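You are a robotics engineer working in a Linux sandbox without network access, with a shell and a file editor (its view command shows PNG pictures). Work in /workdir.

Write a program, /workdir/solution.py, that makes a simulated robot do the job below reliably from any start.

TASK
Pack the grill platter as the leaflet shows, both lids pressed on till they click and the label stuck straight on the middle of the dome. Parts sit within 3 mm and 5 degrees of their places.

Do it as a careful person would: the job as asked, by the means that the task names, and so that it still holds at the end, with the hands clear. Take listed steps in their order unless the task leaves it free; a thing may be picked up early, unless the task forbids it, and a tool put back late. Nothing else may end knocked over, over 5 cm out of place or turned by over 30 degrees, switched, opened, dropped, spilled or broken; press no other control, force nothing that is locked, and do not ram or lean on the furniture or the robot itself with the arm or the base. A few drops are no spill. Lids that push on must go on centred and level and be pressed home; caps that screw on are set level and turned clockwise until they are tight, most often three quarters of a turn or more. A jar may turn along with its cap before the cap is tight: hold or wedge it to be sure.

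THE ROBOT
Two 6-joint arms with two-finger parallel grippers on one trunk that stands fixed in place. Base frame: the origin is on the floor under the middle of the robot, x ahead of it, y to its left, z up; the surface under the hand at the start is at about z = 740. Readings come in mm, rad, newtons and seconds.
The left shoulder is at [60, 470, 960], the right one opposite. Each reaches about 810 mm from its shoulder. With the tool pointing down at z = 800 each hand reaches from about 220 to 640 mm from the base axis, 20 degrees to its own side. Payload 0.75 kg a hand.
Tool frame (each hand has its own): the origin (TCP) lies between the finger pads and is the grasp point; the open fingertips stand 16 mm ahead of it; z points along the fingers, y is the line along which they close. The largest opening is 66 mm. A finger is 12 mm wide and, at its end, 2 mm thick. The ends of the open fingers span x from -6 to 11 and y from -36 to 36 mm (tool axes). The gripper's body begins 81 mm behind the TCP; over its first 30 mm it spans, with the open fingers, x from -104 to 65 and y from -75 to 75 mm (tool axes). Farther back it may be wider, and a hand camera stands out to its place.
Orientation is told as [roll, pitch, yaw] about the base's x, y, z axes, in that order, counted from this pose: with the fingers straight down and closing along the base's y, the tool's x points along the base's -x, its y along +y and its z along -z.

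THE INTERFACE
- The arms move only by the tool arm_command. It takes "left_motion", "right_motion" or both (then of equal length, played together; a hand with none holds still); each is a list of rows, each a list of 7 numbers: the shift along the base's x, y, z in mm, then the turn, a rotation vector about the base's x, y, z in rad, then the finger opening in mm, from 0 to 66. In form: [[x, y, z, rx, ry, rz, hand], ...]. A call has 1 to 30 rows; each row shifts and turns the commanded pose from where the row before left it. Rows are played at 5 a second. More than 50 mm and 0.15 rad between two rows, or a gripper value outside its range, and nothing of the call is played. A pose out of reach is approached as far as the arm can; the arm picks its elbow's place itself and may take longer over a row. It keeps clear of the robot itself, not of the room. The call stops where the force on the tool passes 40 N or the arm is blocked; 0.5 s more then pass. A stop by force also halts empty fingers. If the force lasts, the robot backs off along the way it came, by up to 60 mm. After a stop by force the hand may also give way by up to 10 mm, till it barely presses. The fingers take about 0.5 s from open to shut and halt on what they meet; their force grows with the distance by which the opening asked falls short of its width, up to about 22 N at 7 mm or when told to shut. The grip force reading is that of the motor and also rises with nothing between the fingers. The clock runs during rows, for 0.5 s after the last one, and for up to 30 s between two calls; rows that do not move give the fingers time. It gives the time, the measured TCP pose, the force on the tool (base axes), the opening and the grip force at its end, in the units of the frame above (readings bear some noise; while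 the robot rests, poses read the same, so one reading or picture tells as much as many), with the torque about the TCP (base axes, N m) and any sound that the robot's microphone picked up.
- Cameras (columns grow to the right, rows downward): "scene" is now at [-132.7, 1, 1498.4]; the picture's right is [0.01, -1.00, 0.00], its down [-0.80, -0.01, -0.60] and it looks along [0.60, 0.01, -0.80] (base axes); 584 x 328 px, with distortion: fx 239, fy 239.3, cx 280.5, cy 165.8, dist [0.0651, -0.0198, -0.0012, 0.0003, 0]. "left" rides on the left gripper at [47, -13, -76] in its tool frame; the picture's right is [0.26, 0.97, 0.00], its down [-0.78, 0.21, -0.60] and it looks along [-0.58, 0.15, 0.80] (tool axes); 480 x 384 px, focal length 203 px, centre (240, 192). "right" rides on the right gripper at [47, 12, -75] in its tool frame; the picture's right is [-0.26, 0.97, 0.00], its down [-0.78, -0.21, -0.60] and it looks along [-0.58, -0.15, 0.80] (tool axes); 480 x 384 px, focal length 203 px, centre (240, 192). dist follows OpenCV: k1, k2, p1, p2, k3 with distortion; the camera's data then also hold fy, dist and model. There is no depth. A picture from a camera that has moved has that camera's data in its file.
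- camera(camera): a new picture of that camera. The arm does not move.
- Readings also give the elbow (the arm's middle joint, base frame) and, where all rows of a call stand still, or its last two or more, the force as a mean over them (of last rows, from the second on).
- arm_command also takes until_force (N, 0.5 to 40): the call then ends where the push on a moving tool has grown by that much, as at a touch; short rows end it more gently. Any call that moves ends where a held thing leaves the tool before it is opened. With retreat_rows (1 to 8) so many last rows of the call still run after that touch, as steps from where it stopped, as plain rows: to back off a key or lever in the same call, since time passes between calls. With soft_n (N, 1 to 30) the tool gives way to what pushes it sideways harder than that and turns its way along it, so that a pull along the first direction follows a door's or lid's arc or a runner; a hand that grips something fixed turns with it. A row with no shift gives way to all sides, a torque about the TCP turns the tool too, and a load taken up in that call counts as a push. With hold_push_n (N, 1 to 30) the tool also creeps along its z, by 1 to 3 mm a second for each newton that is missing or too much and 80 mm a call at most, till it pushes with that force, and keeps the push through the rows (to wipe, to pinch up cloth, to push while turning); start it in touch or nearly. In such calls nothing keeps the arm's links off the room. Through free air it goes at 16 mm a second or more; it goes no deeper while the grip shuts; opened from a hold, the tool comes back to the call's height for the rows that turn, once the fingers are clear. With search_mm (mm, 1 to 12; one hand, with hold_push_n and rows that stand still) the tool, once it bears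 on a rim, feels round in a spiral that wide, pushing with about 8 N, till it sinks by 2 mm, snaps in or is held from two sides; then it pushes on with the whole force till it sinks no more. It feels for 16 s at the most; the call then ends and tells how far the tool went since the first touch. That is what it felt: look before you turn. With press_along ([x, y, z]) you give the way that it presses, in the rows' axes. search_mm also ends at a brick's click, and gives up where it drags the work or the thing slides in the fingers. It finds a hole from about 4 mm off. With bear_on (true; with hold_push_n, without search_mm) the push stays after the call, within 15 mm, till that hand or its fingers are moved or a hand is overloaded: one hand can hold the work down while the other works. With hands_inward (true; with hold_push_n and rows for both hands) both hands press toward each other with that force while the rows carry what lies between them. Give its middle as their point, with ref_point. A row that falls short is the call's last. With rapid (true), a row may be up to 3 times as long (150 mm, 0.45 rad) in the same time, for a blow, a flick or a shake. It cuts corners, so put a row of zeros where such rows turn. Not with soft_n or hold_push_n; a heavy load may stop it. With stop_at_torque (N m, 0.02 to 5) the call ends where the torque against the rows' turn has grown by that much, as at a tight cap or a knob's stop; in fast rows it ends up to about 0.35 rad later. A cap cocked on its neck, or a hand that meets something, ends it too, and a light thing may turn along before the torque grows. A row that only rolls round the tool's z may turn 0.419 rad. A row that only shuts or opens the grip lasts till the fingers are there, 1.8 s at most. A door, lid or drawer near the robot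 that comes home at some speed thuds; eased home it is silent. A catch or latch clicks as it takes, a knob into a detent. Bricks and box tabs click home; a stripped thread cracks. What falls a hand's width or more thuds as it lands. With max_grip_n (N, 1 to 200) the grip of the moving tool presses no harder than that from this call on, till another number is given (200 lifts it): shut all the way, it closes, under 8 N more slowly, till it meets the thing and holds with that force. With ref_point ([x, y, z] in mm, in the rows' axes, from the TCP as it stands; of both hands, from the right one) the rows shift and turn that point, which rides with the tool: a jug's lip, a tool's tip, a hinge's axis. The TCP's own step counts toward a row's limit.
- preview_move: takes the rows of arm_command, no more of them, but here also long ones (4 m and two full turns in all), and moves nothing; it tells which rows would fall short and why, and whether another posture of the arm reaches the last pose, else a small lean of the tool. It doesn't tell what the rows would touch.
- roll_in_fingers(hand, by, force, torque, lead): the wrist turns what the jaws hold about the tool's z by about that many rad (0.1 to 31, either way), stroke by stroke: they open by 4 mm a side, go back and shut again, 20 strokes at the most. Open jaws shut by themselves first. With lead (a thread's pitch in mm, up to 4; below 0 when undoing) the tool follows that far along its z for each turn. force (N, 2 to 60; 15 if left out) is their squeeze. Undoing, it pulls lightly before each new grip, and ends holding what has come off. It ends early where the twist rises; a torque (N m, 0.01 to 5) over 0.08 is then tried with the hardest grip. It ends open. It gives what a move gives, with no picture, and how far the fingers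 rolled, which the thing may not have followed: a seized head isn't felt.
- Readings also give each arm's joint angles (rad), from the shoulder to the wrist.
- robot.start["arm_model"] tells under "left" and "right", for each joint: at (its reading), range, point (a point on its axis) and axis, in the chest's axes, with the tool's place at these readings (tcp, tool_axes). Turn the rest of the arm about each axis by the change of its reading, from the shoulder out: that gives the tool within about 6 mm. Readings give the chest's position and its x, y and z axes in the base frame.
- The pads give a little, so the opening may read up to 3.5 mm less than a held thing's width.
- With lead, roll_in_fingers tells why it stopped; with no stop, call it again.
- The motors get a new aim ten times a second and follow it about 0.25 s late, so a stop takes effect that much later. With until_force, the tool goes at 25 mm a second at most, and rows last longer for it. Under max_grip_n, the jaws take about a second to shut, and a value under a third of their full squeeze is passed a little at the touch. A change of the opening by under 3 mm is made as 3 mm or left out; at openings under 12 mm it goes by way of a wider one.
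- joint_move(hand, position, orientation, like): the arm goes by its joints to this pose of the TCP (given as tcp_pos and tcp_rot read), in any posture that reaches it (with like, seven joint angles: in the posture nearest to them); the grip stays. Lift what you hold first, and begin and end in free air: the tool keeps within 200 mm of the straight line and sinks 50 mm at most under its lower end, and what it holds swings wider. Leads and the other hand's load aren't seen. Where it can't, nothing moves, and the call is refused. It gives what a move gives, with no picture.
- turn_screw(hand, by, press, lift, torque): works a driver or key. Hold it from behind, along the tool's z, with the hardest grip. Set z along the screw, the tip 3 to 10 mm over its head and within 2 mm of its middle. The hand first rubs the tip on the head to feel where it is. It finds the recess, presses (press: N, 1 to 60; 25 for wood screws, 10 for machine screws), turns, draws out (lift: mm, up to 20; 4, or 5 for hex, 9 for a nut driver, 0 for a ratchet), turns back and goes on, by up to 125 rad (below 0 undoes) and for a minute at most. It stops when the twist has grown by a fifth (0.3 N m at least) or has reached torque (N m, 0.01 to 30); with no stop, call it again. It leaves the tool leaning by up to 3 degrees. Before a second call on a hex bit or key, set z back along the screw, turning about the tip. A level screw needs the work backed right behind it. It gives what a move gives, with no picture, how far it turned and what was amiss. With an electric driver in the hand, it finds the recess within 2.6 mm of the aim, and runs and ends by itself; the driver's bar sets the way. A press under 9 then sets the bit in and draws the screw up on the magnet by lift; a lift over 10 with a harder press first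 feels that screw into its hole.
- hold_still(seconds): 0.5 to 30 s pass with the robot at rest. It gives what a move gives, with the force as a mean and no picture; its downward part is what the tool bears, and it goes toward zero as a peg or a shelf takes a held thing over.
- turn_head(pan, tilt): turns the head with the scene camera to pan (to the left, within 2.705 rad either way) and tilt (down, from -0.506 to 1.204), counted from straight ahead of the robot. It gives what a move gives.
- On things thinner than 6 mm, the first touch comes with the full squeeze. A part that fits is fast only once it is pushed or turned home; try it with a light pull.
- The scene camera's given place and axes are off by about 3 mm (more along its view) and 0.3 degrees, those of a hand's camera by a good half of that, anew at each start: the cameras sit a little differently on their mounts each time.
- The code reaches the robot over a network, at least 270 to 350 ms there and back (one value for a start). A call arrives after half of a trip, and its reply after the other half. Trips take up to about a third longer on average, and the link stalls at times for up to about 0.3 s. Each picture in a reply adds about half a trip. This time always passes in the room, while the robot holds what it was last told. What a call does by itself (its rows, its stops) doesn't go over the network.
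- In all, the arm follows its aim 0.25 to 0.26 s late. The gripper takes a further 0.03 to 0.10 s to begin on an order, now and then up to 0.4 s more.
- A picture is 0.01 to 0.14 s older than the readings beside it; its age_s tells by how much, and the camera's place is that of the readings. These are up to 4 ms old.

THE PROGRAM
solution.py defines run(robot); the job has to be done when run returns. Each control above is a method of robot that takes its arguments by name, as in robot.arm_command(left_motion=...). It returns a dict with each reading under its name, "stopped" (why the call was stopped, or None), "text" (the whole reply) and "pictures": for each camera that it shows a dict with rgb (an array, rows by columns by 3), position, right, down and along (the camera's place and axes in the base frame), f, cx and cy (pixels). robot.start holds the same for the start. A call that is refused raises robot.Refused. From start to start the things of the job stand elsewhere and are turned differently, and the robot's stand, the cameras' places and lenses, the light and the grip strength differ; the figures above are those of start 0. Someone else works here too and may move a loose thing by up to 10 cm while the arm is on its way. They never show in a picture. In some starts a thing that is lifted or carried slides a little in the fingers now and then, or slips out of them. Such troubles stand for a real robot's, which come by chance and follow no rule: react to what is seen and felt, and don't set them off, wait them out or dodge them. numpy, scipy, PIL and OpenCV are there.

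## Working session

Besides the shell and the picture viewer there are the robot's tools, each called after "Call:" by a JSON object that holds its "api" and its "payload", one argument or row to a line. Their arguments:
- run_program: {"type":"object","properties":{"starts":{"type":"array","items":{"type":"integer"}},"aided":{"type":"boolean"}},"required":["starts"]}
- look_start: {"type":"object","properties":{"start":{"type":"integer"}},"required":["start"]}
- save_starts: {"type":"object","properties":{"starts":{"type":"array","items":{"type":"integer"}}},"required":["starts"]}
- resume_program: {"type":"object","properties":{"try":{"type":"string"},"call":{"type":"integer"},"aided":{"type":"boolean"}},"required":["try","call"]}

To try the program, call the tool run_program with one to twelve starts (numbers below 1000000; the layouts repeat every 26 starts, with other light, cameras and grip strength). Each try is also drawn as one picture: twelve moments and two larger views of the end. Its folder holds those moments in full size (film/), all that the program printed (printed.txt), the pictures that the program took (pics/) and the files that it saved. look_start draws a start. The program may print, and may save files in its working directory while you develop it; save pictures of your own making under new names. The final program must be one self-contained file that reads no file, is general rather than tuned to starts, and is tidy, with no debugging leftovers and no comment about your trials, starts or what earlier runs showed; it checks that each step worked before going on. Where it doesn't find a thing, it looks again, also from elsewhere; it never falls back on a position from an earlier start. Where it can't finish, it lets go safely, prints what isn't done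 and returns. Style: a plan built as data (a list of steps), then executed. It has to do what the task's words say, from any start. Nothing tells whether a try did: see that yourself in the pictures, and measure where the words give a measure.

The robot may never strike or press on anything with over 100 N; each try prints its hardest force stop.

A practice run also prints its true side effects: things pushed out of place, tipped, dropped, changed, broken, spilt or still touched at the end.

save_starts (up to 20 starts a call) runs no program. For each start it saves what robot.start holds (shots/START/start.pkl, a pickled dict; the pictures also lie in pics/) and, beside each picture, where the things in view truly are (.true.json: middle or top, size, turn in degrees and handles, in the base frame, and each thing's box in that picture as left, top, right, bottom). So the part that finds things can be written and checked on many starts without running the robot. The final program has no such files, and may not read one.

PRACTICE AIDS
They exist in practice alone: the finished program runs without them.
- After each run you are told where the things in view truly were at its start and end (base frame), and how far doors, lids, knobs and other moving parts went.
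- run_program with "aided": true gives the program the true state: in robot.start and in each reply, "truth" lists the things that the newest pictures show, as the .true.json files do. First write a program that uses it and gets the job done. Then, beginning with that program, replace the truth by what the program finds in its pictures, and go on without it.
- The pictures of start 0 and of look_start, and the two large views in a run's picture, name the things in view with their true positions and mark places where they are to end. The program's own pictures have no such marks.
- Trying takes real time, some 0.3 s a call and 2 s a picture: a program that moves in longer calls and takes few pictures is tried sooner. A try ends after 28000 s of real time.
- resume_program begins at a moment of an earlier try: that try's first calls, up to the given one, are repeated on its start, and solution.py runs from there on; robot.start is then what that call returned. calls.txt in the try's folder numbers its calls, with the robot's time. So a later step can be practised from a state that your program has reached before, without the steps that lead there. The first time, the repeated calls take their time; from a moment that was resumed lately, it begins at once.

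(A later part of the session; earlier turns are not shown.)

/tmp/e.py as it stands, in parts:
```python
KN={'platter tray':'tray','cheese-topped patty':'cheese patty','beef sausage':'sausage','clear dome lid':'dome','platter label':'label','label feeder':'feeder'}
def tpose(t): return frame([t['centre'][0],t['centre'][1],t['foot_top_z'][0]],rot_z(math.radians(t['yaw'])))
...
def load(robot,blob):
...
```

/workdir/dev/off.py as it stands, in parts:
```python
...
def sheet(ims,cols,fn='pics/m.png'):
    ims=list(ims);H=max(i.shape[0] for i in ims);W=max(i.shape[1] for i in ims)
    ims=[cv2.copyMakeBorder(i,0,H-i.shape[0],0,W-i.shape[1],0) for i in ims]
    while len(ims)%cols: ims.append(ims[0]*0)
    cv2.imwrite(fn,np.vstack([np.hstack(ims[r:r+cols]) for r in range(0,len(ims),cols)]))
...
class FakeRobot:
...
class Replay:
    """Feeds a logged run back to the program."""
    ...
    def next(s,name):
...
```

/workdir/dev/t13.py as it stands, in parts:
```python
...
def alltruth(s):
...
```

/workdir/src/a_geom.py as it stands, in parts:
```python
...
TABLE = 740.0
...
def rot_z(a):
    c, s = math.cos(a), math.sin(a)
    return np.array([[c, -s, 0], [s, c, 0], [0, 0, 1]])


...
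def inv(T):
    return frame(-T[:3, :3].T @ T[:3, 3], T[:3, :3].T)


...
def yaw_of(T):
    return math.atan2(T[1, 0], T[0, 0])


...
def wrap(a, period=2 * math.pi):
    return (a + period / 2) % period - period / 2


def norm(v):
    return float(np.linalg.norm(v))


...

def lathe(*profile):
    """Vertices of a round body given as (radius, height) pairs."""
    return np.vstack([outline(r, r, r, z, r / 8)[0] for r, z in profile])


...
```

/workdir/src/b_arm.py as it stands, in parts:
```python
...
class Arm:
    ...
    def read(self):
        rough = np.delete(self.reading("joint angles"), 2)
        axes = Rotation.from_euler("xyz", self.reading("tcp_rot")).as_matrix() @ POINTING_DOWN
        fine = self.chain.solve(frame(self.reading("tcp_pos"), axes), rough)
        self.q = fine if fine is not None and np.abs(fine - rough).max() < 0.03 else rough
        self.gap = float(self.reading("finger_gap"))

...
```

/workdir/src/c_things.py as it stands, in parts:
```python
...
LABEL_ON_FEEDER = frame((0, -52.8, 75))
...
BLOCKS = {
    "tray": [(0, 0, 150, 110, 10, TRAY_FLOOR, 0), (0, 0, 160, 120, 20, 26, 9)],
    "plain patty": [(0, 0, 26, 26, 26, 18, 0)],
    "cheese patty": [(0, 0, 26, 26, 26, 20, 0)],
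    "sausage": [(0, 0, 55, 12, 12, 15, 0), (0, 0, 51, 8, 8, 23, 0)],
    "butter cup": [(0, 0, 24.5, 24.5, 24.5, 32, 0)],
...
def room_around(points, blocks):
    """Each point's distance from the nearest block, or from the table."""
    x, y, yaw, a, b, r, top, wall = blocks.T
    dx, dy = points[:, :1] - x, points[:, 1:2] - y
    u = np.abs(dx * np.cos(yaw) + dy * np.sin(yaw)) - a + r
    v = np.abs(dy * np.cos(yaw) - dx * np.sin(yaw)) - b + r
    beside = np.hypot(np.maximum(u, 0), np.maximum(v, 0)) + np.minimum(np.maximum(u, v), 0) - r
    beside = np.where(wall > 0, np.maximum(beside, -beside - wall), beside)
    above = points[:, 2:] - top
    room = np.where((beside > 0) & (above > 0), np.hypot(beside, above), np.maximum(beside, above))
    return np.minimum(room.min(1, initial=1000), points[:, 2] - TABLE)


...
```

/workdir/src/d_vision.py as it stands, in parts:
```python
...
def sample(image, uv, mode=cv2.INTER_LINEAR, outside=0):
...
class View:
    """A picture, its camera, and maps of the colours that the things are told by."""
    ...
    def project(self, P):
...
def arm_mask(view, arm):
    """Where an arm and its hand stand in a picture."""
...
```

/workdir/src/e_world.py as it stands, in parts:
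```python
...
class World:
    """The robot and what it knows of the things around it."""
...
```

```bash
cd /workdir && cat > dev/t17.py <<'E'
exec(open('dev/off.py').read())
def scene_of(run):
    R=Replay(run)
    while True:
        n=R.full[len(R.log)][0]; rep=R.next(n)
        if n=='camera' and 'scene' in rep['pictures']: return rep['pictures']['scene'],rep.get('truth')
def top(v,z,img):
    xs=np.arange(900,150,-2.); ys=np.arange(800,-620,-2.); P=np.stack([*np.meshgrid(xs,ys,indexing='ij'),np.full((len(xs),len(ys)),z)],-1)
    return sample(img,v.project(P)[0])
if __name__=='__main__':
    ims=[]
    for run in('runs/023_start11','runs/022_start1'):
        p,_=scene_of(run); v=View(p); ims+=[cv2.resize(p['rgb'][...,::-1],None,fx=1.15,fy=1.15),np.clip(top(v,750,v.rgb)[...,::-1],0,255).astype(np.uint8)]
    sheet(ims,2)
E
python3 dev/t17.py
```

```text
(no output)
```

View /workdir/pics/m.png

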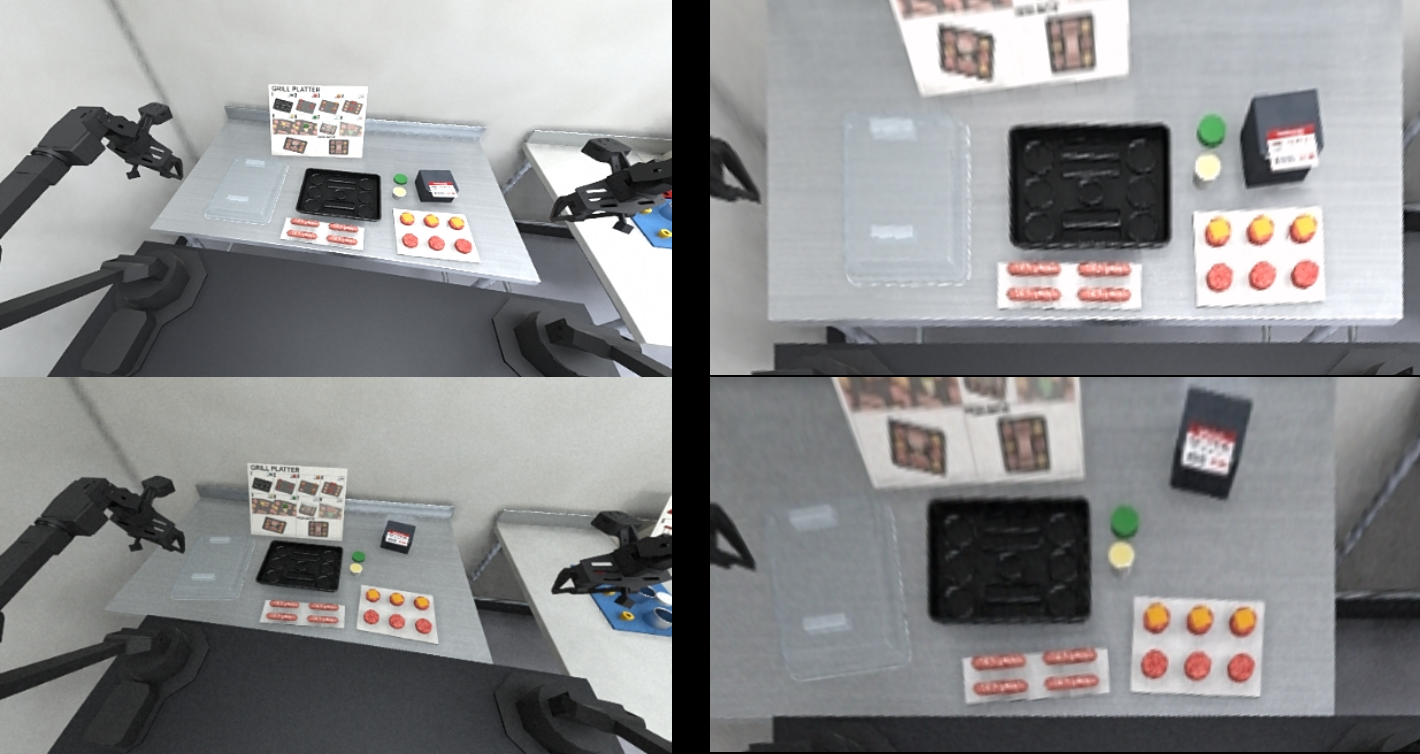

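```bash
cd /workdir && cat > src/e_find.py <<'E'


# ---------------------------------------------------------------- finding things

CELL = 3.0
GRID = np.stack(np.meshgrid(np.arange(190, 860, CELL), np.arange(-560, 830, CELL), indexing="ij"), -1)
COUNTS = {"tray": 1, "feeder": 1, "patty board": 1, "sausage board": 1, "plain patty": 3, "cheese patty": 3,
          "sausage": 4, "butter cup": 1, "cup lid": 1, "dome": 1}


def from_above(view, image, height):
    """An image of a view, laid on the level plane so high over the table; hidden cells are not a number."""
    uv, depth = view.project(np.dstack([GRID, np.full(GRID.shape[:2], TABLE + height)]))
    hidden = (sample(view.hidden, uv, cv2.INTER_NEAREST, 1) > 0) | (depth < 40)
    return np.where(hidden, np.nan, sample(image.astype(np.float32), uv)).astype(np.float32)


def band(top, yaw, a, b, r, inner, outer, middle=(0, 0)):
    """For every cell, the mean over a band along a rounded rectangle's outline, if half of it shows."""
    n = int((math.hypot(a, b) + max(outer, 0) + norm(middle)) / CELL) + 1
    cells = np.stack(np.meshgrid(*[np.arange(-n, n + 1) * CELL] * 2, indexing="ij"), -1) @ rot_z(yaw)[:2, :2]
    d = beyond_outline(cells[..., 0] - middle[0], cells[..., 1] - middle[1], a, b, r)
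    weights = (np.clip((d - inner) / CELL + 0.5, 0, 1) * np.clip((outer - d) / CELL + 0.5, 0, 1)).astype(np.float32)
    sums = cv2.filter2D(np.dstack([np.nan_to_num(top), np.isfinite(top).astype(np.float32)]), -1,
                        weights / weights.sum(), borderType=cv2.BORDER_CONSTANT)
    return np.where(sums[..., 1] > 0.5, sums[..., 0] / np.maximum(sums[..., 1], 0.5), np.nan)


def contrast(top, yaw, a, b, r, depth, middle=(0, 0)):
    """How much more of a colour lies just inside a rounded rectangle than just outside it."""
    return band(top, yaw, a, b, r, -depth, -2, middle) - band(top, yaw, a, b, r, 3, 11, middle)


def best_places(score_at, period, step, least, count=1, apart=40):
    """The best-scoring middles and turns, as (score, x, y, yaw)."""
    yaws = np.arange(0, period, step)
    scores = np.nan_to_num(np.array([score_at(yaw) for yaw in yaws]), nan=-1)
    found = []
    for _ in range(count):
        at = np.array(np.unravel_index(scores.argmax(), scores.shape))
        peak = scores[tuple(at)]
        if peak < least:
            break
        near = scores[np.ix_(*[(k + np.arange(-1, 2)) % n for k, n in zip(at, scores.shape)])]
        lines = [np.moveaxis(near, axis, 0).max((1, 2)) for axis in range(3)]
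        fine = [np.clip(0.5 * (a - c) / min(a - 2 * b + c, -1e-6), -0.5, 0.5) for a, b, c in lines]
        middle = GRID[at[1], at[2]] + np.array(fine[1:]) * CELL
        found.append((peak, *middle, yaws[at[0]] + fine[0] * step * (len(yaws) > 2)))
        scores[:, np.linalg.norm(GRID - middle, axis=-1) < apart] = -1
    return found


def detect(view, kinds):
    """Where things of the given kinds lie in a view: for each kind a list of (score, x, y, yaw)."""
    maps, found = view.maps, {}
    light = maps["light"]
    surface = np.nanmedian(from_above(view, light, 0))
    dark = np.clip((0.75 - light / surface) / 0.35, 0, 1)
    meat = np.clip(maps["red"] / light.clip(0.7) * 3 - 0.3, 0, 1)
    few = math.radians(5)

    def discs(image, height, radius, least, count):
        top = from_above(view, image, height)
        return best_places(lambda _: contrast(top, 0, radius, radius, radius, radius), 1, 1, least, count)

    def slab(image, height, a, b, r, depth, least, step=few, count=1):
        top = from_above(view, image, height)
        return best_places(lambda yaw: contrast(top, yaw, a, b, r, depth), math.pi, step, least, count, 22)

    patties = [(s, x, y, yaw) for s, x, y, yaw in discs(meat, 19, 27, 0.6, 8)]
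    cheesy = from_above(view, maps["yellow"] / np.maximum(maps["red"], 0.3), 27)
    has_cheese = [np.nanmean(cheesy[np.linalg.norm(GRID - p[1:3], axis=-1) < 12]) > 0.7 for p in patties]
    for kind in kinds:
        if kind == "tray":
            found[kind] = slab(dark, 20, 161, 121, 20, 14, 0.5)
        elif kind.endswith("patty"):
            found[kind] = [p for p, cheese in zip(patties, has_cheese) if cheese == (kind == "cheese patty")]
        elif kind == "sausage":
            found[kind] = slab(meat, 19, 55, 12.5, 12, 12, 0.55, 2 * few, 6)
        elif kind == "butter cup":
            butter = np.clip(maps["yellow"] / light.clip(0.7) * 3 - 0.3, 0, 1) * (maps["red"] < 0.8 * maps["yellow"])
            found[kind] = discs(butter, 31, 22, 0.45, 1)
        elif kind == "cup lid":
            found[kind] = discs(np.clip(maps["green"] * 1.5 - 0.2, 0, 1), 8, 29, 0.5, 1)
        elif kind.endswith("board"):
            a, b = BLOCKS[kind][0][2:4]
            found[kind] = slab(np.clip(light / surface * 4 - 4, 0, 1), 8, a, b, 1, 10, 0.15)
        elif kind == "feeder":
            box_top, stripe = from_above(view, dark, 74), from_above(view, meat, 75)
            x, y = LABEL_ON_FEEDER[:2, 3]
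            found[kind] = best_places(lambda yaw: (
                band(box_top, yaw, 54, 32, 1, -40, 0, (0, 20)) - band(box_top, yaw, 40, 20, 1, -40, 0, (x, y - 2))
                + band(stripe, yaw, 40, 7, 1, -40, 0, (x, y + 27))) / 2, 2 * math.pi, 1.5 * few, 0.5)
        elif kind == "dome":
            top = from_above(view, np.log(light + 0.05), 55)
            around = cv2.medianBlur((np.nan_to_num(top) * 80 + 128).clip(0, 255).astype(np.uint8), 31)
            relief = top - (around.astype(np.float32) - 128) / 80
            relief = np.where(np.abs(relief) > 0.3, -0.05, relief.clip(-0.05, 0.08)) + 0 * relief
            found[kind] = best_places(lambda yaw: np.minimum(*(
                band(relief, yaw, 11, 38, 1, -12, -1, (x, 0)) - band(np.abs(relief), yaw, 11, 38, 1, 7, 20, (x, 0))
                for x in (-100, 100))), math.pi, few, 0.01)
    return found
E
git mv 2>/dev/null; mv src/e_world.py src/f_world.py
python3 - <<'E'
p='src/c_things.py'; s=open(p).read()
s=s.replace('''    u = np.abs(dx * np.cos(yaw) + dy * np.sin(yaw)) - a + r
    v = np.abs(dy * np.cos(yaw) - dx * np.sin(yaw)) - b + r
    beside = np.hypot(np.maximum(u, 0), np.maximum(v, 0)) + np.minimum(np.maximum(u, v), 0) - r
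''','''    beside = beyond_outline(dx * np.cos(yaw) + dy * np.sin(yaw), dy * np.cos(yaw) - dx * np.sin(yaw), a, b, r)
''')
open(p,'w').write(s)
p='src/a_geom.py'; s=open(p).read()
s=s.replace('''def lathe(''','''def beyond_outline(x, y, a, b, r):
    """How far points lie outside that rectangle."""
    u, v = np.abs(x) - a + r, np.abs(y) - b + r
    return np.hypot(np.maximum(u, 0), np.maximum(v, 0)) + np.minimum(np.maximum(u, v), 0) - r


def lathe(''')
open(p,'w').write(s)
E
cat > dev/t18.py <<'E'
import sys; A=sys.argv[1:]; __name__='x'
exec(open('dev/t13.py').read()); exec(open('dev/t17.py').read())
for a in A:
    if a.isdigit():
        st=pickle.load(open(f'shots/{a}/start.pkl','rb')); w=World(FakeRobot(st)); v=View(st['pictures']['scene']); s=int(a)
        for arm in w.arms: v.hidden|=arm_mask(v,arm)
    else: v=View(scene_of(a)[0]); s=int(a.split('start')[1])%26
    t0=time.time(); F=detect(v,COUNTS); T=alltruth(s); out='%s %.0fs'%(a[-10:],time.time()-t0)
    for k,c in F.items():
        tt=[tpose(t) for t in T if KN.get(t['name'],t['name'])==k] if k!='feeder' else [tpose(t)@inv(LABEL_ON_FEEDER) for t in T if t['name']=='platter label']
        if not tt: continue
        es=[]
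        for sc,x,y,yaw in c:
            t=min(tt,key=lambda t:norm(t[:2,3]-[x,y])); es.append((norm(t[:2,3]-[x,y]),abs(np.degrees(wrap(yaw-yaw_of(t),2*math.pi if k=='feeder' else math.pi))) if k in('tray','feeder','dome','sausage') or 'board' in k else 0,sc))
        es=np.array(es).reshape(-1,3); out+=' | %s%s'%(k[:2]+k[-1],'' if len(c)==COUNTS[k] else '!%d'%len(c))+(' %.0f,%.0f,%.2f'%(es[:,0].max(),es[:,1].max(),es[:,2].min()) if len(c) else '')
    print(out)
E
python3 dev/t18.py runs/023_start11 runs/022_start1 0 1 2 3 4 5 6 7 8 9 10 11 > /tmp/a.txt & python3 dev/t18.py 12 13 14 15 16 17 18 19 20 21 22 23 24 25 > /tmp/b.txt; wait; cat /tmp/a.txt /tmp/b.txt
```

```text
23_start11 5s | try 3,0,0.84 | fer 424,5,0.83 | pad 601,3,0.69 | sad 600,74,0.52 | ply 6,0,0.91 | chy 5,0,0.87 | sae!6 458,12,0.60 | bup 2,0,0.86 | cud 3,0,0.72 | doe 4,0,0.06
022_start1 5s | try 10,0,0.83 | fer 17,0,0.80 | pad 561,4,0.59 | sad 7,1,0.53 | ply 9,0,0.89 | chy!4 151,0,0.78 | sae!6 534,18,0.60 | bup 14,0,0.71 | cud 11,0,0.75 | doe 6,1,0.05
0 5s | try 7,0,0.84 | fer 473,19,0.67 | pad 6,0,0.64 | sad 6,0,0.51 | ply 7,0,0.90 | chy!4 138,0,0.74 | sae!6 21,1,0.61 | bup 5,0,0.79 | cud 7,0,0.81 | doe 20,1,0.04
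1 5s | try 5,0,0.86 | fer 474,20,0.67 | pad 11,0,0.56 | sad 7,1,0.51 | ply 9,0,0.85 | chy!4 152,0,0.79 | sae!6 28,1,0.58 | bup 15,0,0.71 | cud 11,0,0.73 | doe 647,23,0.02
2 5s | try 7,0,0.79 | fer 472,16,0.81 | pad 5,1,0.66 | sad 427,3,0.51 | ply 5,0,0.91 | chy!4 125,0,0.80 | sae!6 28,1,0.62 | bup 5,0,0.80 | cud 6,0,0.82 | doe 13,11,0.05
3 5s | try 3,1,0.79 | fer 517,7,0.79 | pad 501,13,0.68 | sad 5,0,0.55 | ply 7,0,0.91 | chy 7,0,0.87 | sae!6 30,1,0.60 | bup 10,0,0.73 | cud 7,0,0.80 | doe 6,0,0.06
4 5s | try 4,1,0.82 | fer 551,5,0.88 | pad 2,1,0.58 | sad 467,2,0.50 | ply 7,0,0.90 | chy!4 135,0,0.68 | sae!6 522,4,0.61 | bup 3,0,0.78 | cud 6,0,0.77 | doe 798,3,0.03
5 6s | try 7,0,0.75 | fer 553,5,0.68 | pad 9,0,0.67 | sad 554,85,0.52 | ply 8,0,0.85 | chy!4 151,0,0.75 | sae!6 29,1,0.58 | bup 16,0,0.66 | cud 11,0,0.67 | doe 4,1,0.06
6 6s | try 6,0,0.74 | fer 510,34,0.84 | pad 7,1,0.68 | sad 514,90,0.54 | ply!4 393,0,0.62 | chy!4 492,0,0.66 | sae!6 412,90,0.74 | bup 7,0,0.84 | cud 8,0,0.75 | doe 16,1,0.06
7 5s | try 14,0,0.77 | fer 494,3,0.95 | pad 10,1,0.61 | sad 557,90,0.48 | ply 10,0,0.91 | chy!4 126,0,0.70 | sae!6 262,89,0.59 | bup 16,0,0.83 | cud 12,0,0.76 | doe 568,17,0.02
8 5s | try 8,0,0.80 | fer 361,13,0.81 | pad 525,3,0.59 | sad 9,0,0.54 | ply!4 601,0,0.60 | chy!4 119,0,0.80 | sae!6 31,1,0.60 | bup 8,0,0.72 | cud 2,0,0.86 | doe 13,1,0.06
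9 5s | try 4,0,0.80 | fer 480,27,0.77 | pad 2,0,0.56 | sad 508,87,0.53 | ply 2,0,0.90 | chy!4 115,0,0.83 | sae!6 27,1,0.62 | bup 3,0,0.78 | cud 3,0,0.79 | doe 3,0,0.06
10 5s | try 11,0,0.82 | fer 520,12,0.84 | pad 439,8,0.63 | sad 513,3,0.53 | ply 8,0,0.90 | chy!4 116,0,0.61 | sae!6 20,0,0.61 | bup 11,0,0.79 | cud 10,0,0.70 | doe 6,1,0.05
11 5s | try 2,1,0.80 | fer 426,2,0.89 | pad 4,1,0.53 | sad 636,0,0.41 | ply 4,0,0.91 | chy 4,0,0.86 | sae!6 459,10,0.61 | bup 4,0,0.88 | cud 3,0,0.71 | doe 791,1,0.02
12 5s | try 4,0,0.84 | fer 494,27,0.73 | pad 4,1,0.59 | sad 432,2,0.53 | ply 4,0,0.95 | chy 4,0,0.92 | sae!6 29,1,0.61 | bup 6,0,0.83 | cud 4,0,0.72 | doe 17,0,0.06
13 5s | try 6,1,0.80 | fer 587,10,0.74 | pad 9,0,0.53 | sad 523,2,0.49 | ply 8,0,0.86 | chy 8,0,0.79 | sae!6 31,1,0.58 | bup 8,0,0.77 | cud 8,0,0.77 | doe 16,6,0.04
14 5s | try 10,1,0.77 | fer 487,24,0.94 | pad 10,1,0.51 | sad 120,0,0.44 | ply 10,0,0.86 | chy!4 157,0,0.73 | sae!6 540,30,0.60 | bup 13,0,0.71 | cud 11,0,0.76 | doe 182,34,0.04
15 5s | try 13,1,0.86 | fer 443,21,0.60 | pad 9,0,0.57 | sad 9,0,0.48 | ply 11,0,0.93 | chy 11,0,0.89 | sae!6 36,1,0.62 | bup 11,0,0.82 | cud 10,0,0.68 | doe 924,70,0.02
16 5s | try 4,0,0.76 | fer 439,2,0.80 | pad 493,89,0.69 | sad 6,0,0.53 | ply 5,0,0.89 | chy!4 152,0,0.76 | sae!6 28,0,0.58 | bup 3,0,0.67 | cud 6,0,0.79 | doe 8,1,0.06
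17 5s | try 5,0,0.80 | fer 544,32,0.81 | pad 5,1,0.69 | sad 565,87,0.49 | ply 6,0,0.92 | chy!4 149,0,0.74 | sae!6 29,1,0.63 | bup 6,0,0.76 | cud 4,0,0.84 | doe 579,7,0.02
18 5s | try 6,1,0.85 | fer 541,5,0.68 | pad 195,87,0.52 | sad 513,3,0.49 | ply 4,0,0.90 | chy!4 142,0,0.70 | sae!6 30,1,0.60 | bup 8,0,0.66 | cud 7,0,0.70 | doe 9,4,0.05
19 5s | try 4,1,0.77 | fer 564,8,0.88 | pad 4,0,0.56 | sad 494,2,0.53 | ply!4 574,0,0.62 | chy!4 110,0,0.77 | sae!6 25,0,0.59 | bup 2,0,0.73 | cud 4,0,0.75 | doe 8,1,0.06
20 5s | try 5,0,0.83 | fer 475,13,0.93 | pad 4,0,0.56 | sad 611,87,0.51 | ply!4 452,0,0.67 | chy!4 111,0,0.63 | sae!6 509,14,0.61 | bup 5,0,0.73 | cud 4,0,0.77 | doe 7,1,0.06
21 5s | try 13,1,0.73 | fer 534,18,0.80 | pad 13,0,0.75 | sad 10,1,0.47 | ply 11,0,0.87 | chy!4 156,0,0.76 | sae!6 27,2,0.57 | bup 13,0,0.72 | cud 14,0,0.74 | doe 6,3,0.05
22 5s | try 4,1,0.80 | fer 519,24,0.91 | pad 501,90,0.55 | sad 559,88,0.52 | ply 6,0,0.92 | chy!4 140,0,0.78 | sae!6 27,2,0.60 | bup 2,0,0.74 | cud 6,0,0.78 | doe 8,2,0.06
23 5s | try 6,0,0.83 | fer 399,1,0.77 | pad 2,0,0.61 | sad 616,88,0.49 | ply 3,0,0.91 | chy!4 137,0,0.77 | sae!6 27,1,0.61 | bup 5,0,0.78 | cud 3,0,0.81 | doe 648,15,0.01
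24 5s | try 11,0,0.85 | fer 518,7,0.85 | pad 537,13,0.64 | sad 522,85,0.53 | ply 9,0,0.92 | chy 8,0,0.90 | sae!6 31,2,0.61 | bup 10,0,0.85 | cud 8,0,0.87 | doe 6,1,0.06
25 5s | try 7,0,0.79 | fer 425,29,0.82 | pad 5,0,0.68 | sad 602,89,0.49 | ply 7,0,0.95 | chy 7,0,0.90 | sae!6 26,1,0.62 | bup 4,0,0.82 | cud 5,0,0.79 | doe 307,72,0.02
```

```bash
cd /workdir; ls; ls src dev; wc -l src/*; cat src/a_geom.py
```

```text
__pycache__
dev
pics
runs
shots
solution.py
src
start0
t_layouts.py
dev:
build.sh
calls.py
cams0.pkl
crop.py
e1.py
e2.py
e3.py
e4.py
e5.py
exp1.py
exp2.py
exp3.py
exp4.py
exp5.py
exp6.py
exp7.py
exp8.py
exp9.py
hand.pkl
kin.py
masks.pkl
mont.py
off.py
pic.py
rec.py
rp.py
t.py
t10.py
t11.py
t12.py
t13.py
t14.py
t15.py
t16.py
t17.py
t18.py
t2.py
t3.py
t4.py
t5.py
t6.py
t7.py
t8.py
t9.py
trace.py
v1.py
views006.pkl
w0.py
w1.py
x.sh
x2.py
xlib.py

src:
a_geom.py
b_arm.py
c_things.py
d_vision.py
e_find.py
f_world.py
g_moves.py
  186 src/a_geom.py
  233 src/b_arm.py
  150 src/c_things.py
  266 src/d_vision.py
  102 src/e_find.py
  110 src/f_world.py
  262 src/g_moves.py
 1309 total
import itertools
import math

import cv2
import numpy as np
from scipy.spatial.transform import Rotation

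TABLE = 740.0
UP = np.array([0.0, 0.0, 1.0])
POINTING_DOWN = np.diag([-1.0, 1.0, -1.0])


class Trouble(Exception):
    """A step did not work out."""


# ---------------------------------------------------------------- geometry

def rot_x(a):
    c, s = math.cos(a), math.sin(a)
    return np.array([[1, 0, 0], [0, c, -s], [0, s, c]])


def rot_y(a):
    c, s = math.cos(a), math.sin(a)
    return np.array([[c, 0, s], [0, 1, 0], [-s, 0, c]])


def rot_z(a):
    c, s = math.cos(a), math.sin(a)
    return np.array([[c, -s, 0], [s, c, 0], [0, 0, 1]])


def exp_rot(w):
    return Rotation.from_rotvec(w).as_matrix()


def log_rot(R):
    return Rotation.from_matrix(R).as_rotvec()


def frame(p=(0, 0, 0), R=None):
    T = np.eye(4)
    T[:3, 3] = p
    if R is not None:
        T[:3, :3] = R
    return T


def inv(T):
    return frame(-T[:3, :3].T @ T[:3, 3], T[:3, :3].T)


def apply(T, P):
    return np.asarray(P, float) @ T[:3, :3].T + T[:3, 3]


def shifted(T, d):
    return frame(T[:3, 3] + d, T[:3, :3])


def nudged(T, d):
    """T shifted by d[:3] and turned about its own origin by d[3:]."""
    return frame(T[:3, 3] + d[:3], exp_rot(d[3:]) @ T[:3, :3])


def gap_between(A, B):
    """The shift and turn that take A to B."""
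    return np.r_[B[:3, 3] - A[:3, 3], log_rot(B[:3, :3] @ A[:3, :3].T)]


def yaw_of(T):
    return math.atan2(T[1, 0], T[0, 0])


def tilt_of(T):
    return math.acos(min(1.0, abs(T[2, 2])))


def wrap(a, period=2 * math.pi):
    return (a + period / 2) % period - period / 2


def norm(v):
    return float(np.linalg.norm(v))


def leaning(heading, tilt):
    """Tool axes: fingers down, leaning forward by tilt toward heading, the camera trailing."""
    return rot_z(heading) @ rot_y(-tilt) @ POINTING_DOWN


def outline(a, b, r, z, step=4.0):
    """Points and outward normals round a rectangle of half sides a, b and corner radius r."""
    points, normals = [], []
    corners = np.array([(1, 1), (-1, 1), (-1, -1), (1, -1), (1, 1)]) * [a - r, b - r]
    for k in range(4):
        n = int(r * math.pi / 2 / step) + 1
        for t in (np.arange(n) + 0.5) / n:
            d = np.array([math.cos((k + t) * math.pi / 2), math.sin((k + t) * math.pi / 2)])
            points.append(corners[k] + r * d)
            normals.append(d)
        d = np.array([math.cos((k + 1) * math.pi / 2), math.sin((k + 1) * math.pi / 2)])
        n = int(norm(corners[k + 1] - corners[k]) / step)
        for t in (np.arange(n) + 0.5) / max(n, 1):
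            points.append(corners[k] + (corners[k + 1] - corners[k]) * t + r * d)
            normals.append(d)
    return np.c_[points, np.full(len(points), z)], np.c_[normals, np.zeros(len(points))]


def beyond_outline(x, y, a, b, r):
    """How far points lie outside that rectangle."""
    u, v = np.abs(x) - a + r, np.abs(y) - b + r
    return np.hypot(np.maximum(u, 0), np.maximum(v, 0)) + np.minimum(np.maximum(u, v), 0) - r


def lathe(*profile):
    """Vertices of a round body given as (radius, height) pairs."""
    return np.vstack([outline(r, r, r, z, r / 8)[0] for r, z in profile])


def box(x0, x1, y0, y1, z0, z1):
    return np.array([(x, y, z) for x in (x0, x1) for y in (y0, y1) for z in (z0, z1)], float)


# ---------------------------------------------------------------- kinematics

class Chain:
    """One arm's links, measured from the robot's arm model."""

    def __init__(self, model, chest):
        point, at = np.array(model["point"]), model["at"]
        self.side = 1 if point[1][1] > 0 else -1
        self.shoulder = point[1] + np.round(chest)
        upper = point[3] - point[1]
        self.upper = norm(upper)
        outward = rot_z(-self.side * at[0])[:, 0]
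        self.crank = math.atan2(upper @ outward, upper[2]) - at[1]
        self.fore = norm(point[5] - point[3])
        self.hand = norm(np.array(model["tcp"]) - point[5])
        self.limits = np.delete(np.array(model["range"]), 2, 0)

    def links(self, q):
        """The tool's frame, and a point on each joint's axis with its direction."""
        s = self.side
        waist = rot_z(-s * q[0])
        elbow = self.shoulder + waist @ rot_y(q[1] + self.crank)[:, 2] * self.upper
        fore = waist @ rot_y(q[1] + q[2] - math.pi / 2)
        wrist = elbow + fore[:, 0] * self.fore
        rolled = fore @ rot_x(-s * q[3])
        hand = rolled @ rot_y(q[4])
        tool = frame(wrist + hand[:, 0] * self.hand, hand @ rot_x(-s * q[5]) @ rot_y(math.pi / 2))
        points = np.array([self.shoulder, self.shoulder, elbow, wrist, wrist, wrist])
        axes = np.array([-s * UP, waist[:, 1], waist[:, 1], -s * fore[:, 0], rolled[:, 1], -s * hand[:, 0]])
        return tool, points, axes

    def tool(self, q):
        return self.links(q)[0]

    def jacobian(self, q, at):
        _, points, axes = self.links(q)
        return np.c_[np.cross(axes, at - points), axes].T

    def stretch(self, T):
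        """How far the wrist is from the shoulder, as a share of the arm's length."""
        return norm(T[:3, 3] - T[:3, 2] * self.hand - self.shoulder) / (self.upper + self.fore)

    def solve(self, T, near=None):
        """Joint angles for a tool frame, or None; without near, those that roll the forearm least."""
        s, a, b = self.side, self.upper, self.fore
        w = T[:3, 3] - T[:3, 2] * self.hand - self.shoulder
        d = norm(w)
        if not 30 < d < a + b - 0.01:
            return None
        heading, rise = math.atan2(w[1], w[0]), math.asin(w[2] / d)
        q1 = math.pi / 2 - rise - math.acos((a * a + d * d - b * b) / (2 * a * d)) - self.crank
        dip = math.acos((b * b + d * d - a * a) / (2 * b * d)) - rise
        M = (rot_z(heading) @ rot_y(dip)).T @ T[:3, :3] @ rot_y(-math.pi / 2)
        both = [np.array([-s * heading, q1, dip + math.pi / 2 - q1,
                          -s * math.atan2(k * M[1, 0], -k * M[2, 0]),
                          k * math.acos(np.clip(M[0, 0], -1, 1)),
                          -s * math.atan2(k * M[0, 1], k * M[0, 2])]) for k in (1, -1)]
        return min(both, key=lambda q: abs(q[3]) if near is None else np.abs(q - near).sum())

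    def allows(self, q, margin=0.06):
        return q is not None and bool(np.all((q > self.limits[:, 0] + margin) & (q < self.limits[:, 1] - margin)))
```

```bash
cd /workdir; cat src/b_arm.py
```

```text
# ---------------------------------------------------------------- the arms

class Link:
    """The robot's controls, with its newest readings and the sounds it has heard."""

    def __init__(self, robot):
        self.robot = robot
        self.readings = robot.start
        self.sounds = []

    def call(self, control, **arguments):
        reply = getattr(self.robot, control)(**arguments)
        if "t" in reply:
            self.readings = reply
        self.sounds += [line for line in reply["text"].lower().splitlines() if "sound" in line or "heard" in line]
        return reply

    def picture(self, camera):
        return self.call("camera", camera=camera)["pictures"][camera]


class Arm:
    """Drives one arm in joint space, allowing for the sag and the friction of its soft joints."""

    def __init__(self, link, name, belief):
        start = link.robot.start
        self.link, self.name, self.belief = link, name, belief
        self.chain = Chain(start["arm_model"][name], start["chest position"])
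        self.opening = 66.0
        self.held = None
        self.learnt = np.zeros((6, 2))
        self.doubt = np.tile(np.eye(2) * 0.003 ** 2, (6, 1, 1))
        self.read()
        self.forget_aim()
        along_lens = np.array([[start["pictures"][name][k][i] for k in ("right", "down", "along")] for i in range(3)])
        u, _, vt = np.linalg.svd(along_lens)
        self.lens = inv(self.chain.tool(self.q)) @ frame(start["pictures"][name]["position"], u @ vt)
        self.offset = belief.add(np.radians([1.0, 1.0, 1.0, 2.5, 2.5, 4.0]))
        self.wobble = belief.add(WOBBLE)
        self.mount = belief.add([2.0, 2.0, 2.5, 0.004, 0.004, 0.004])
        self.seen_at = self.q

    def reading(self, what):
        return np.array(self.link.readings[f"{self.name}_{what}"], float)

    def read(self):
        rough = np.delete(self.reading("joint angles"), 2)
        axes = Rotation.from_euler("xyz", self.reading("tcp_rot")).as_matrix() @ POINTING_DOWN
        fine = self.chain.solve(frame(self.reading("tcp_pos"), axes), rough)
        self.q = fine if fine is not None and np.abs(fine - rough).max() < 0.03 else rough
        self.gap = float(self.reading("finger_gap"))

    def give(self, q):
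        """How far each joint's aim has to lead it: a part for its weight and a part for its friction."""
        tool, points, axes = self.chain.links(q)
        lever = np.cross(tool[:3, 3] - 110 * tool[:3, 2] - points, axes)[:, 2] / 1000
        sag = -lever * [0, 0.048, 0.028, 0, 0, 0]
        play = np.array([0.0035, 0.0055, 0.006, 0.003, 0.004, 0.003]) + np.abs(lever) * [0, 0.022, 0, 0, 0, 0]
        return sag + self.learnt[:, 0], np.maximum(play + self.learnt[:, 1], 0.001)

    def learn(self, short, way, travel):
        """Mends the two parts of the give by how far the joints fell short, coming from the given sides."""
        self.doubt[:, 0, 0] += 0.0006 ** 2 + (0.005 * min(travel, 1)) ** 2
        self.doubt[:, 1, 1] += 0.0002 ** 2 + (0.001 * min(travel, 1)) ** 2
        for j in np.nonzero(way)[0]:
            h = np.array([1, way[j]])
            spread = h @ self.doubt[j] @ h + (0.003 if j else 0.0015) ** 2
            gain = self.doubt[j] @ h / spread
            self.learnt[j] += gain * np.clip(short[j], -3 * math.sqrt(spread), 3 * math.sqrt(spread))
            self.doubt[j] -= np.outer(gain, gain) * spread

    def forget_aim(self):
        """After a stop the robot's command is not known: take it to be where the arm is."""
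        self.learnt[:, 0] = 0
        self.doubt[:, 0, :] = self.doubt[:, :, 0] = 0
        self.doubt[:, 0, 0] = 0.015 ** 2
        self.aim = self.q + self.give(self.q)[0]

    def error(self, q):
        """What the joints truly stand at beyond their readings q."""
        x = self.belief.x
        return x[self.offset] + x[self.wobble] * fading(q - self.seen_at)

    @property
    def pose(self):
        return self.chain.tool(self.q + self.error(self.q))

    @property
    def camera(self):
        return self.pose @ nudged(self.lens, self.belief.x[self.mount])

    def joints_for(self, T, near=None):
        q = self.chain.solve(T, near)
        if q is None:
            raise Trouble(f"the {self.name} hand can't reach {np.round(T[:3, 3])}")
        return q - self.error(q - self.belief.x[self.offset])

    def rows_between(self, a, b, pace):
        count = 1
        while True:
            poses = [self.chain.tool(a + (b - a) * k / count) for k in range(count + 1)]
            rows = [gap_between(p, n) for p, n in zip(poses, poses[1:])]
            over = max(max(norm(r[:3]) / pace, norm(r[3:]) / min(0.13, pace / 250)) for r in rows)
            if over <= 1:
                return rows
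            count = max(count + 1, int(count * over))

    def send(self, rows, **options):
        rows = [[float(v) for v in row] + [float(self.opening)] for row in rows]
        for k in range(0, len(rows), 30):
            reply = self.link.call("arm_command", **{f"{self.name}_motion": rows[k:k + 30]}, **options)
            self.read()
            if reply["stopped"] or "out of reach" in reply["text"]:
                self.forget_aim()
                return reply["stopped"] or "out of reach"
        return None

    def aim_at(self, aim, pace=45):
        rows, self.aim = self.rows_between(self.aim, aim, pace), aim
        return rows

    def drive(self, path, pace=40, free=True):
        """Takes the joint readings through the given angles, and ends with no joint urged on."""
        start = at = self.q
        rows, way = [], np.zeros(6)
        for q in path:
            sag, play = self.give(q)
            moves = np.abs(q - at) > 0.001
            slack = (np.where(moves, np.sign(q - at), way) - way) * play
            if np.abs(slack).max() > 0.01 and np.abs(q - at).max() > 0.015:
                rows += self.aim_at(self.aim + 0.8 * slack)
            way, at = np.where(moves, np.sign(q - at), way), np.where(moves, q, at)
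            rows += self.aim_at(at + sag + way * play, pace)
        rows += [np.zeros(6)] * 4 + self.aim_at(at + sag)
        stop = self.send(rows)
        if stop:
            raise Trouble(f"the {self.name} arm was stopped: {stop}")
        if free:
            self.learn(at - self.q, way, norm(at - start))

    def line_to(self, *targets, pace=30, free=True):
        """Moves the tool along straight lines through the given frames."""
        path, T, q = [], self.pose, self.q
        for target in targets:
            d = gap_between(T, target)
            count = int(max(norm(d[:3]) / pace, norm(d[3:]) * 250 / pace)) + 1
            for k in range(1, count + 1):
                q = self.joints_for(nudged(T, d * k / count), q)
                path.append(q)
            T = target
        self.drive(path, pace * 1.5 if pace < 30 else 45, free)

    def ease_to(self, T, point=(0, 0, 0), stiffness=40.0):
        """A short, exact move of a point of the tool.

        A heavy joint lands less surely than the wrist does, so the wrist takes over its part
        where that costs only a slight lean.
        """
        at = apply(self.pose, point)
        weights = np.r_[1, 1, 1, np.full(3, stiffness)]
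        wanted = weights * np.r_[apply(T, point) - at, gap_between(self.pose, T)[3:]]
        J = weights[:, None] * self.chain.jacobian(self.q + self.error(self.q), at)
        scatter = 0.002 * np.linalg.norm(J[:3, :3], axis=0)
        choices = []
        for heavy in itertools.product((0, 1), repeat=3):
            used = J * np.r_[heavy, 1, 1, 1]
            step = np.linalg.solve(used.T @ used + 30 * np.eye(6), used.T @ wanted)
            choices.append((norm(J @ step - wanted) ** 2 + norm(heavy * scatter) ** 2, heavy, step))
        self.drive([self.q + min(choices)[2]])

    def miss(self, T, point=(0, 0, 0)):
        return apply(T, point) - apply(self.pose, point)

    def settle_at(self, T, point=(0, 0, 0), within=1.0, height=1.5, tries=4, stiffness=40.0):
        """Eases a point of the tool to its place; gives the distance that is left sideways."""
        for _ in range(tries):
            d = self.miss(T, point)
            if norm(d[:2]) < within and abs(d[2]) < height:
                break
            self.ease_to(shifted(T, -UP * d[2] * (abs(d[2]) < height)), point, stiffness)
        return norm(self.miss(T, point)[:2])

    def press(self, T, point, force):
        """Bears straight down with a point of the tool, giving each joint just its share of the load."""
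        q = self.joints_for(T, self.q)
        torque = self.chain.jacobian(q, apply(self.chain.tool(q), point))[:3].T @ UP * -force / 1000
        sag, play = self.give(q)
        lead = torque / JOINT_STIFFNESS + play * np.tanh(torque / 1.5)
        return self.send(self.aim_at(q + sag + lead, 5) + [np.zeros(6)] * 3)

    def grip(self, opening, force=None, rows=1):
        self.opening = float(np.clip(opening, 0, 66))
        self.send([np.zeros(6)] * rows, **({} if force is None else {"max_grip_n": force}))


JOINT_STIFFNESS = np.array([170, 170, 270, 140, 140, 140])
WOBBLE = np.radians([0.15, 0.2, 0.25, 0.35, 0.35, 0.4])


def fading(joint_travel):
    """How much of the joints' passing error is left after they have travelled so far."""
    return math.exp(-norm(joint_travel) / 0.8)


class Belief:
    """A Gaussian over the arms' errors and the places of the things."""

    def __init__(self):
        self.x = np.zeros(0)
        self.cov = np.zeros((0, 0))

    def add(self, spread):
        part = slice(len(self.x), len(self.x) + len(spread))
        self.x = np.r_[self.x, np.zeros(len(spread))]
        self.cov = np.pad(self.cov, (0, len(spread)))
        self.reset(part, spread)
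        return part

    def reset(self, part, spread):
        self.x[part] = 0
        self.cov[part, :] = self.cov[:, part] = 0
        self.cov[part, part] = np.diag(np.square(spread))

    def loosen(self, part, spread, keep=1.0):
        self.x[part] *= keep
        self.cov[part, :] *= keep
        self.cov[:, part] *= keep
        self.cov[part, part] += np.diag(np.square(spread))

    def spread(self, part):
        return np.sqrt(np.diag(self.cov)[part])
```

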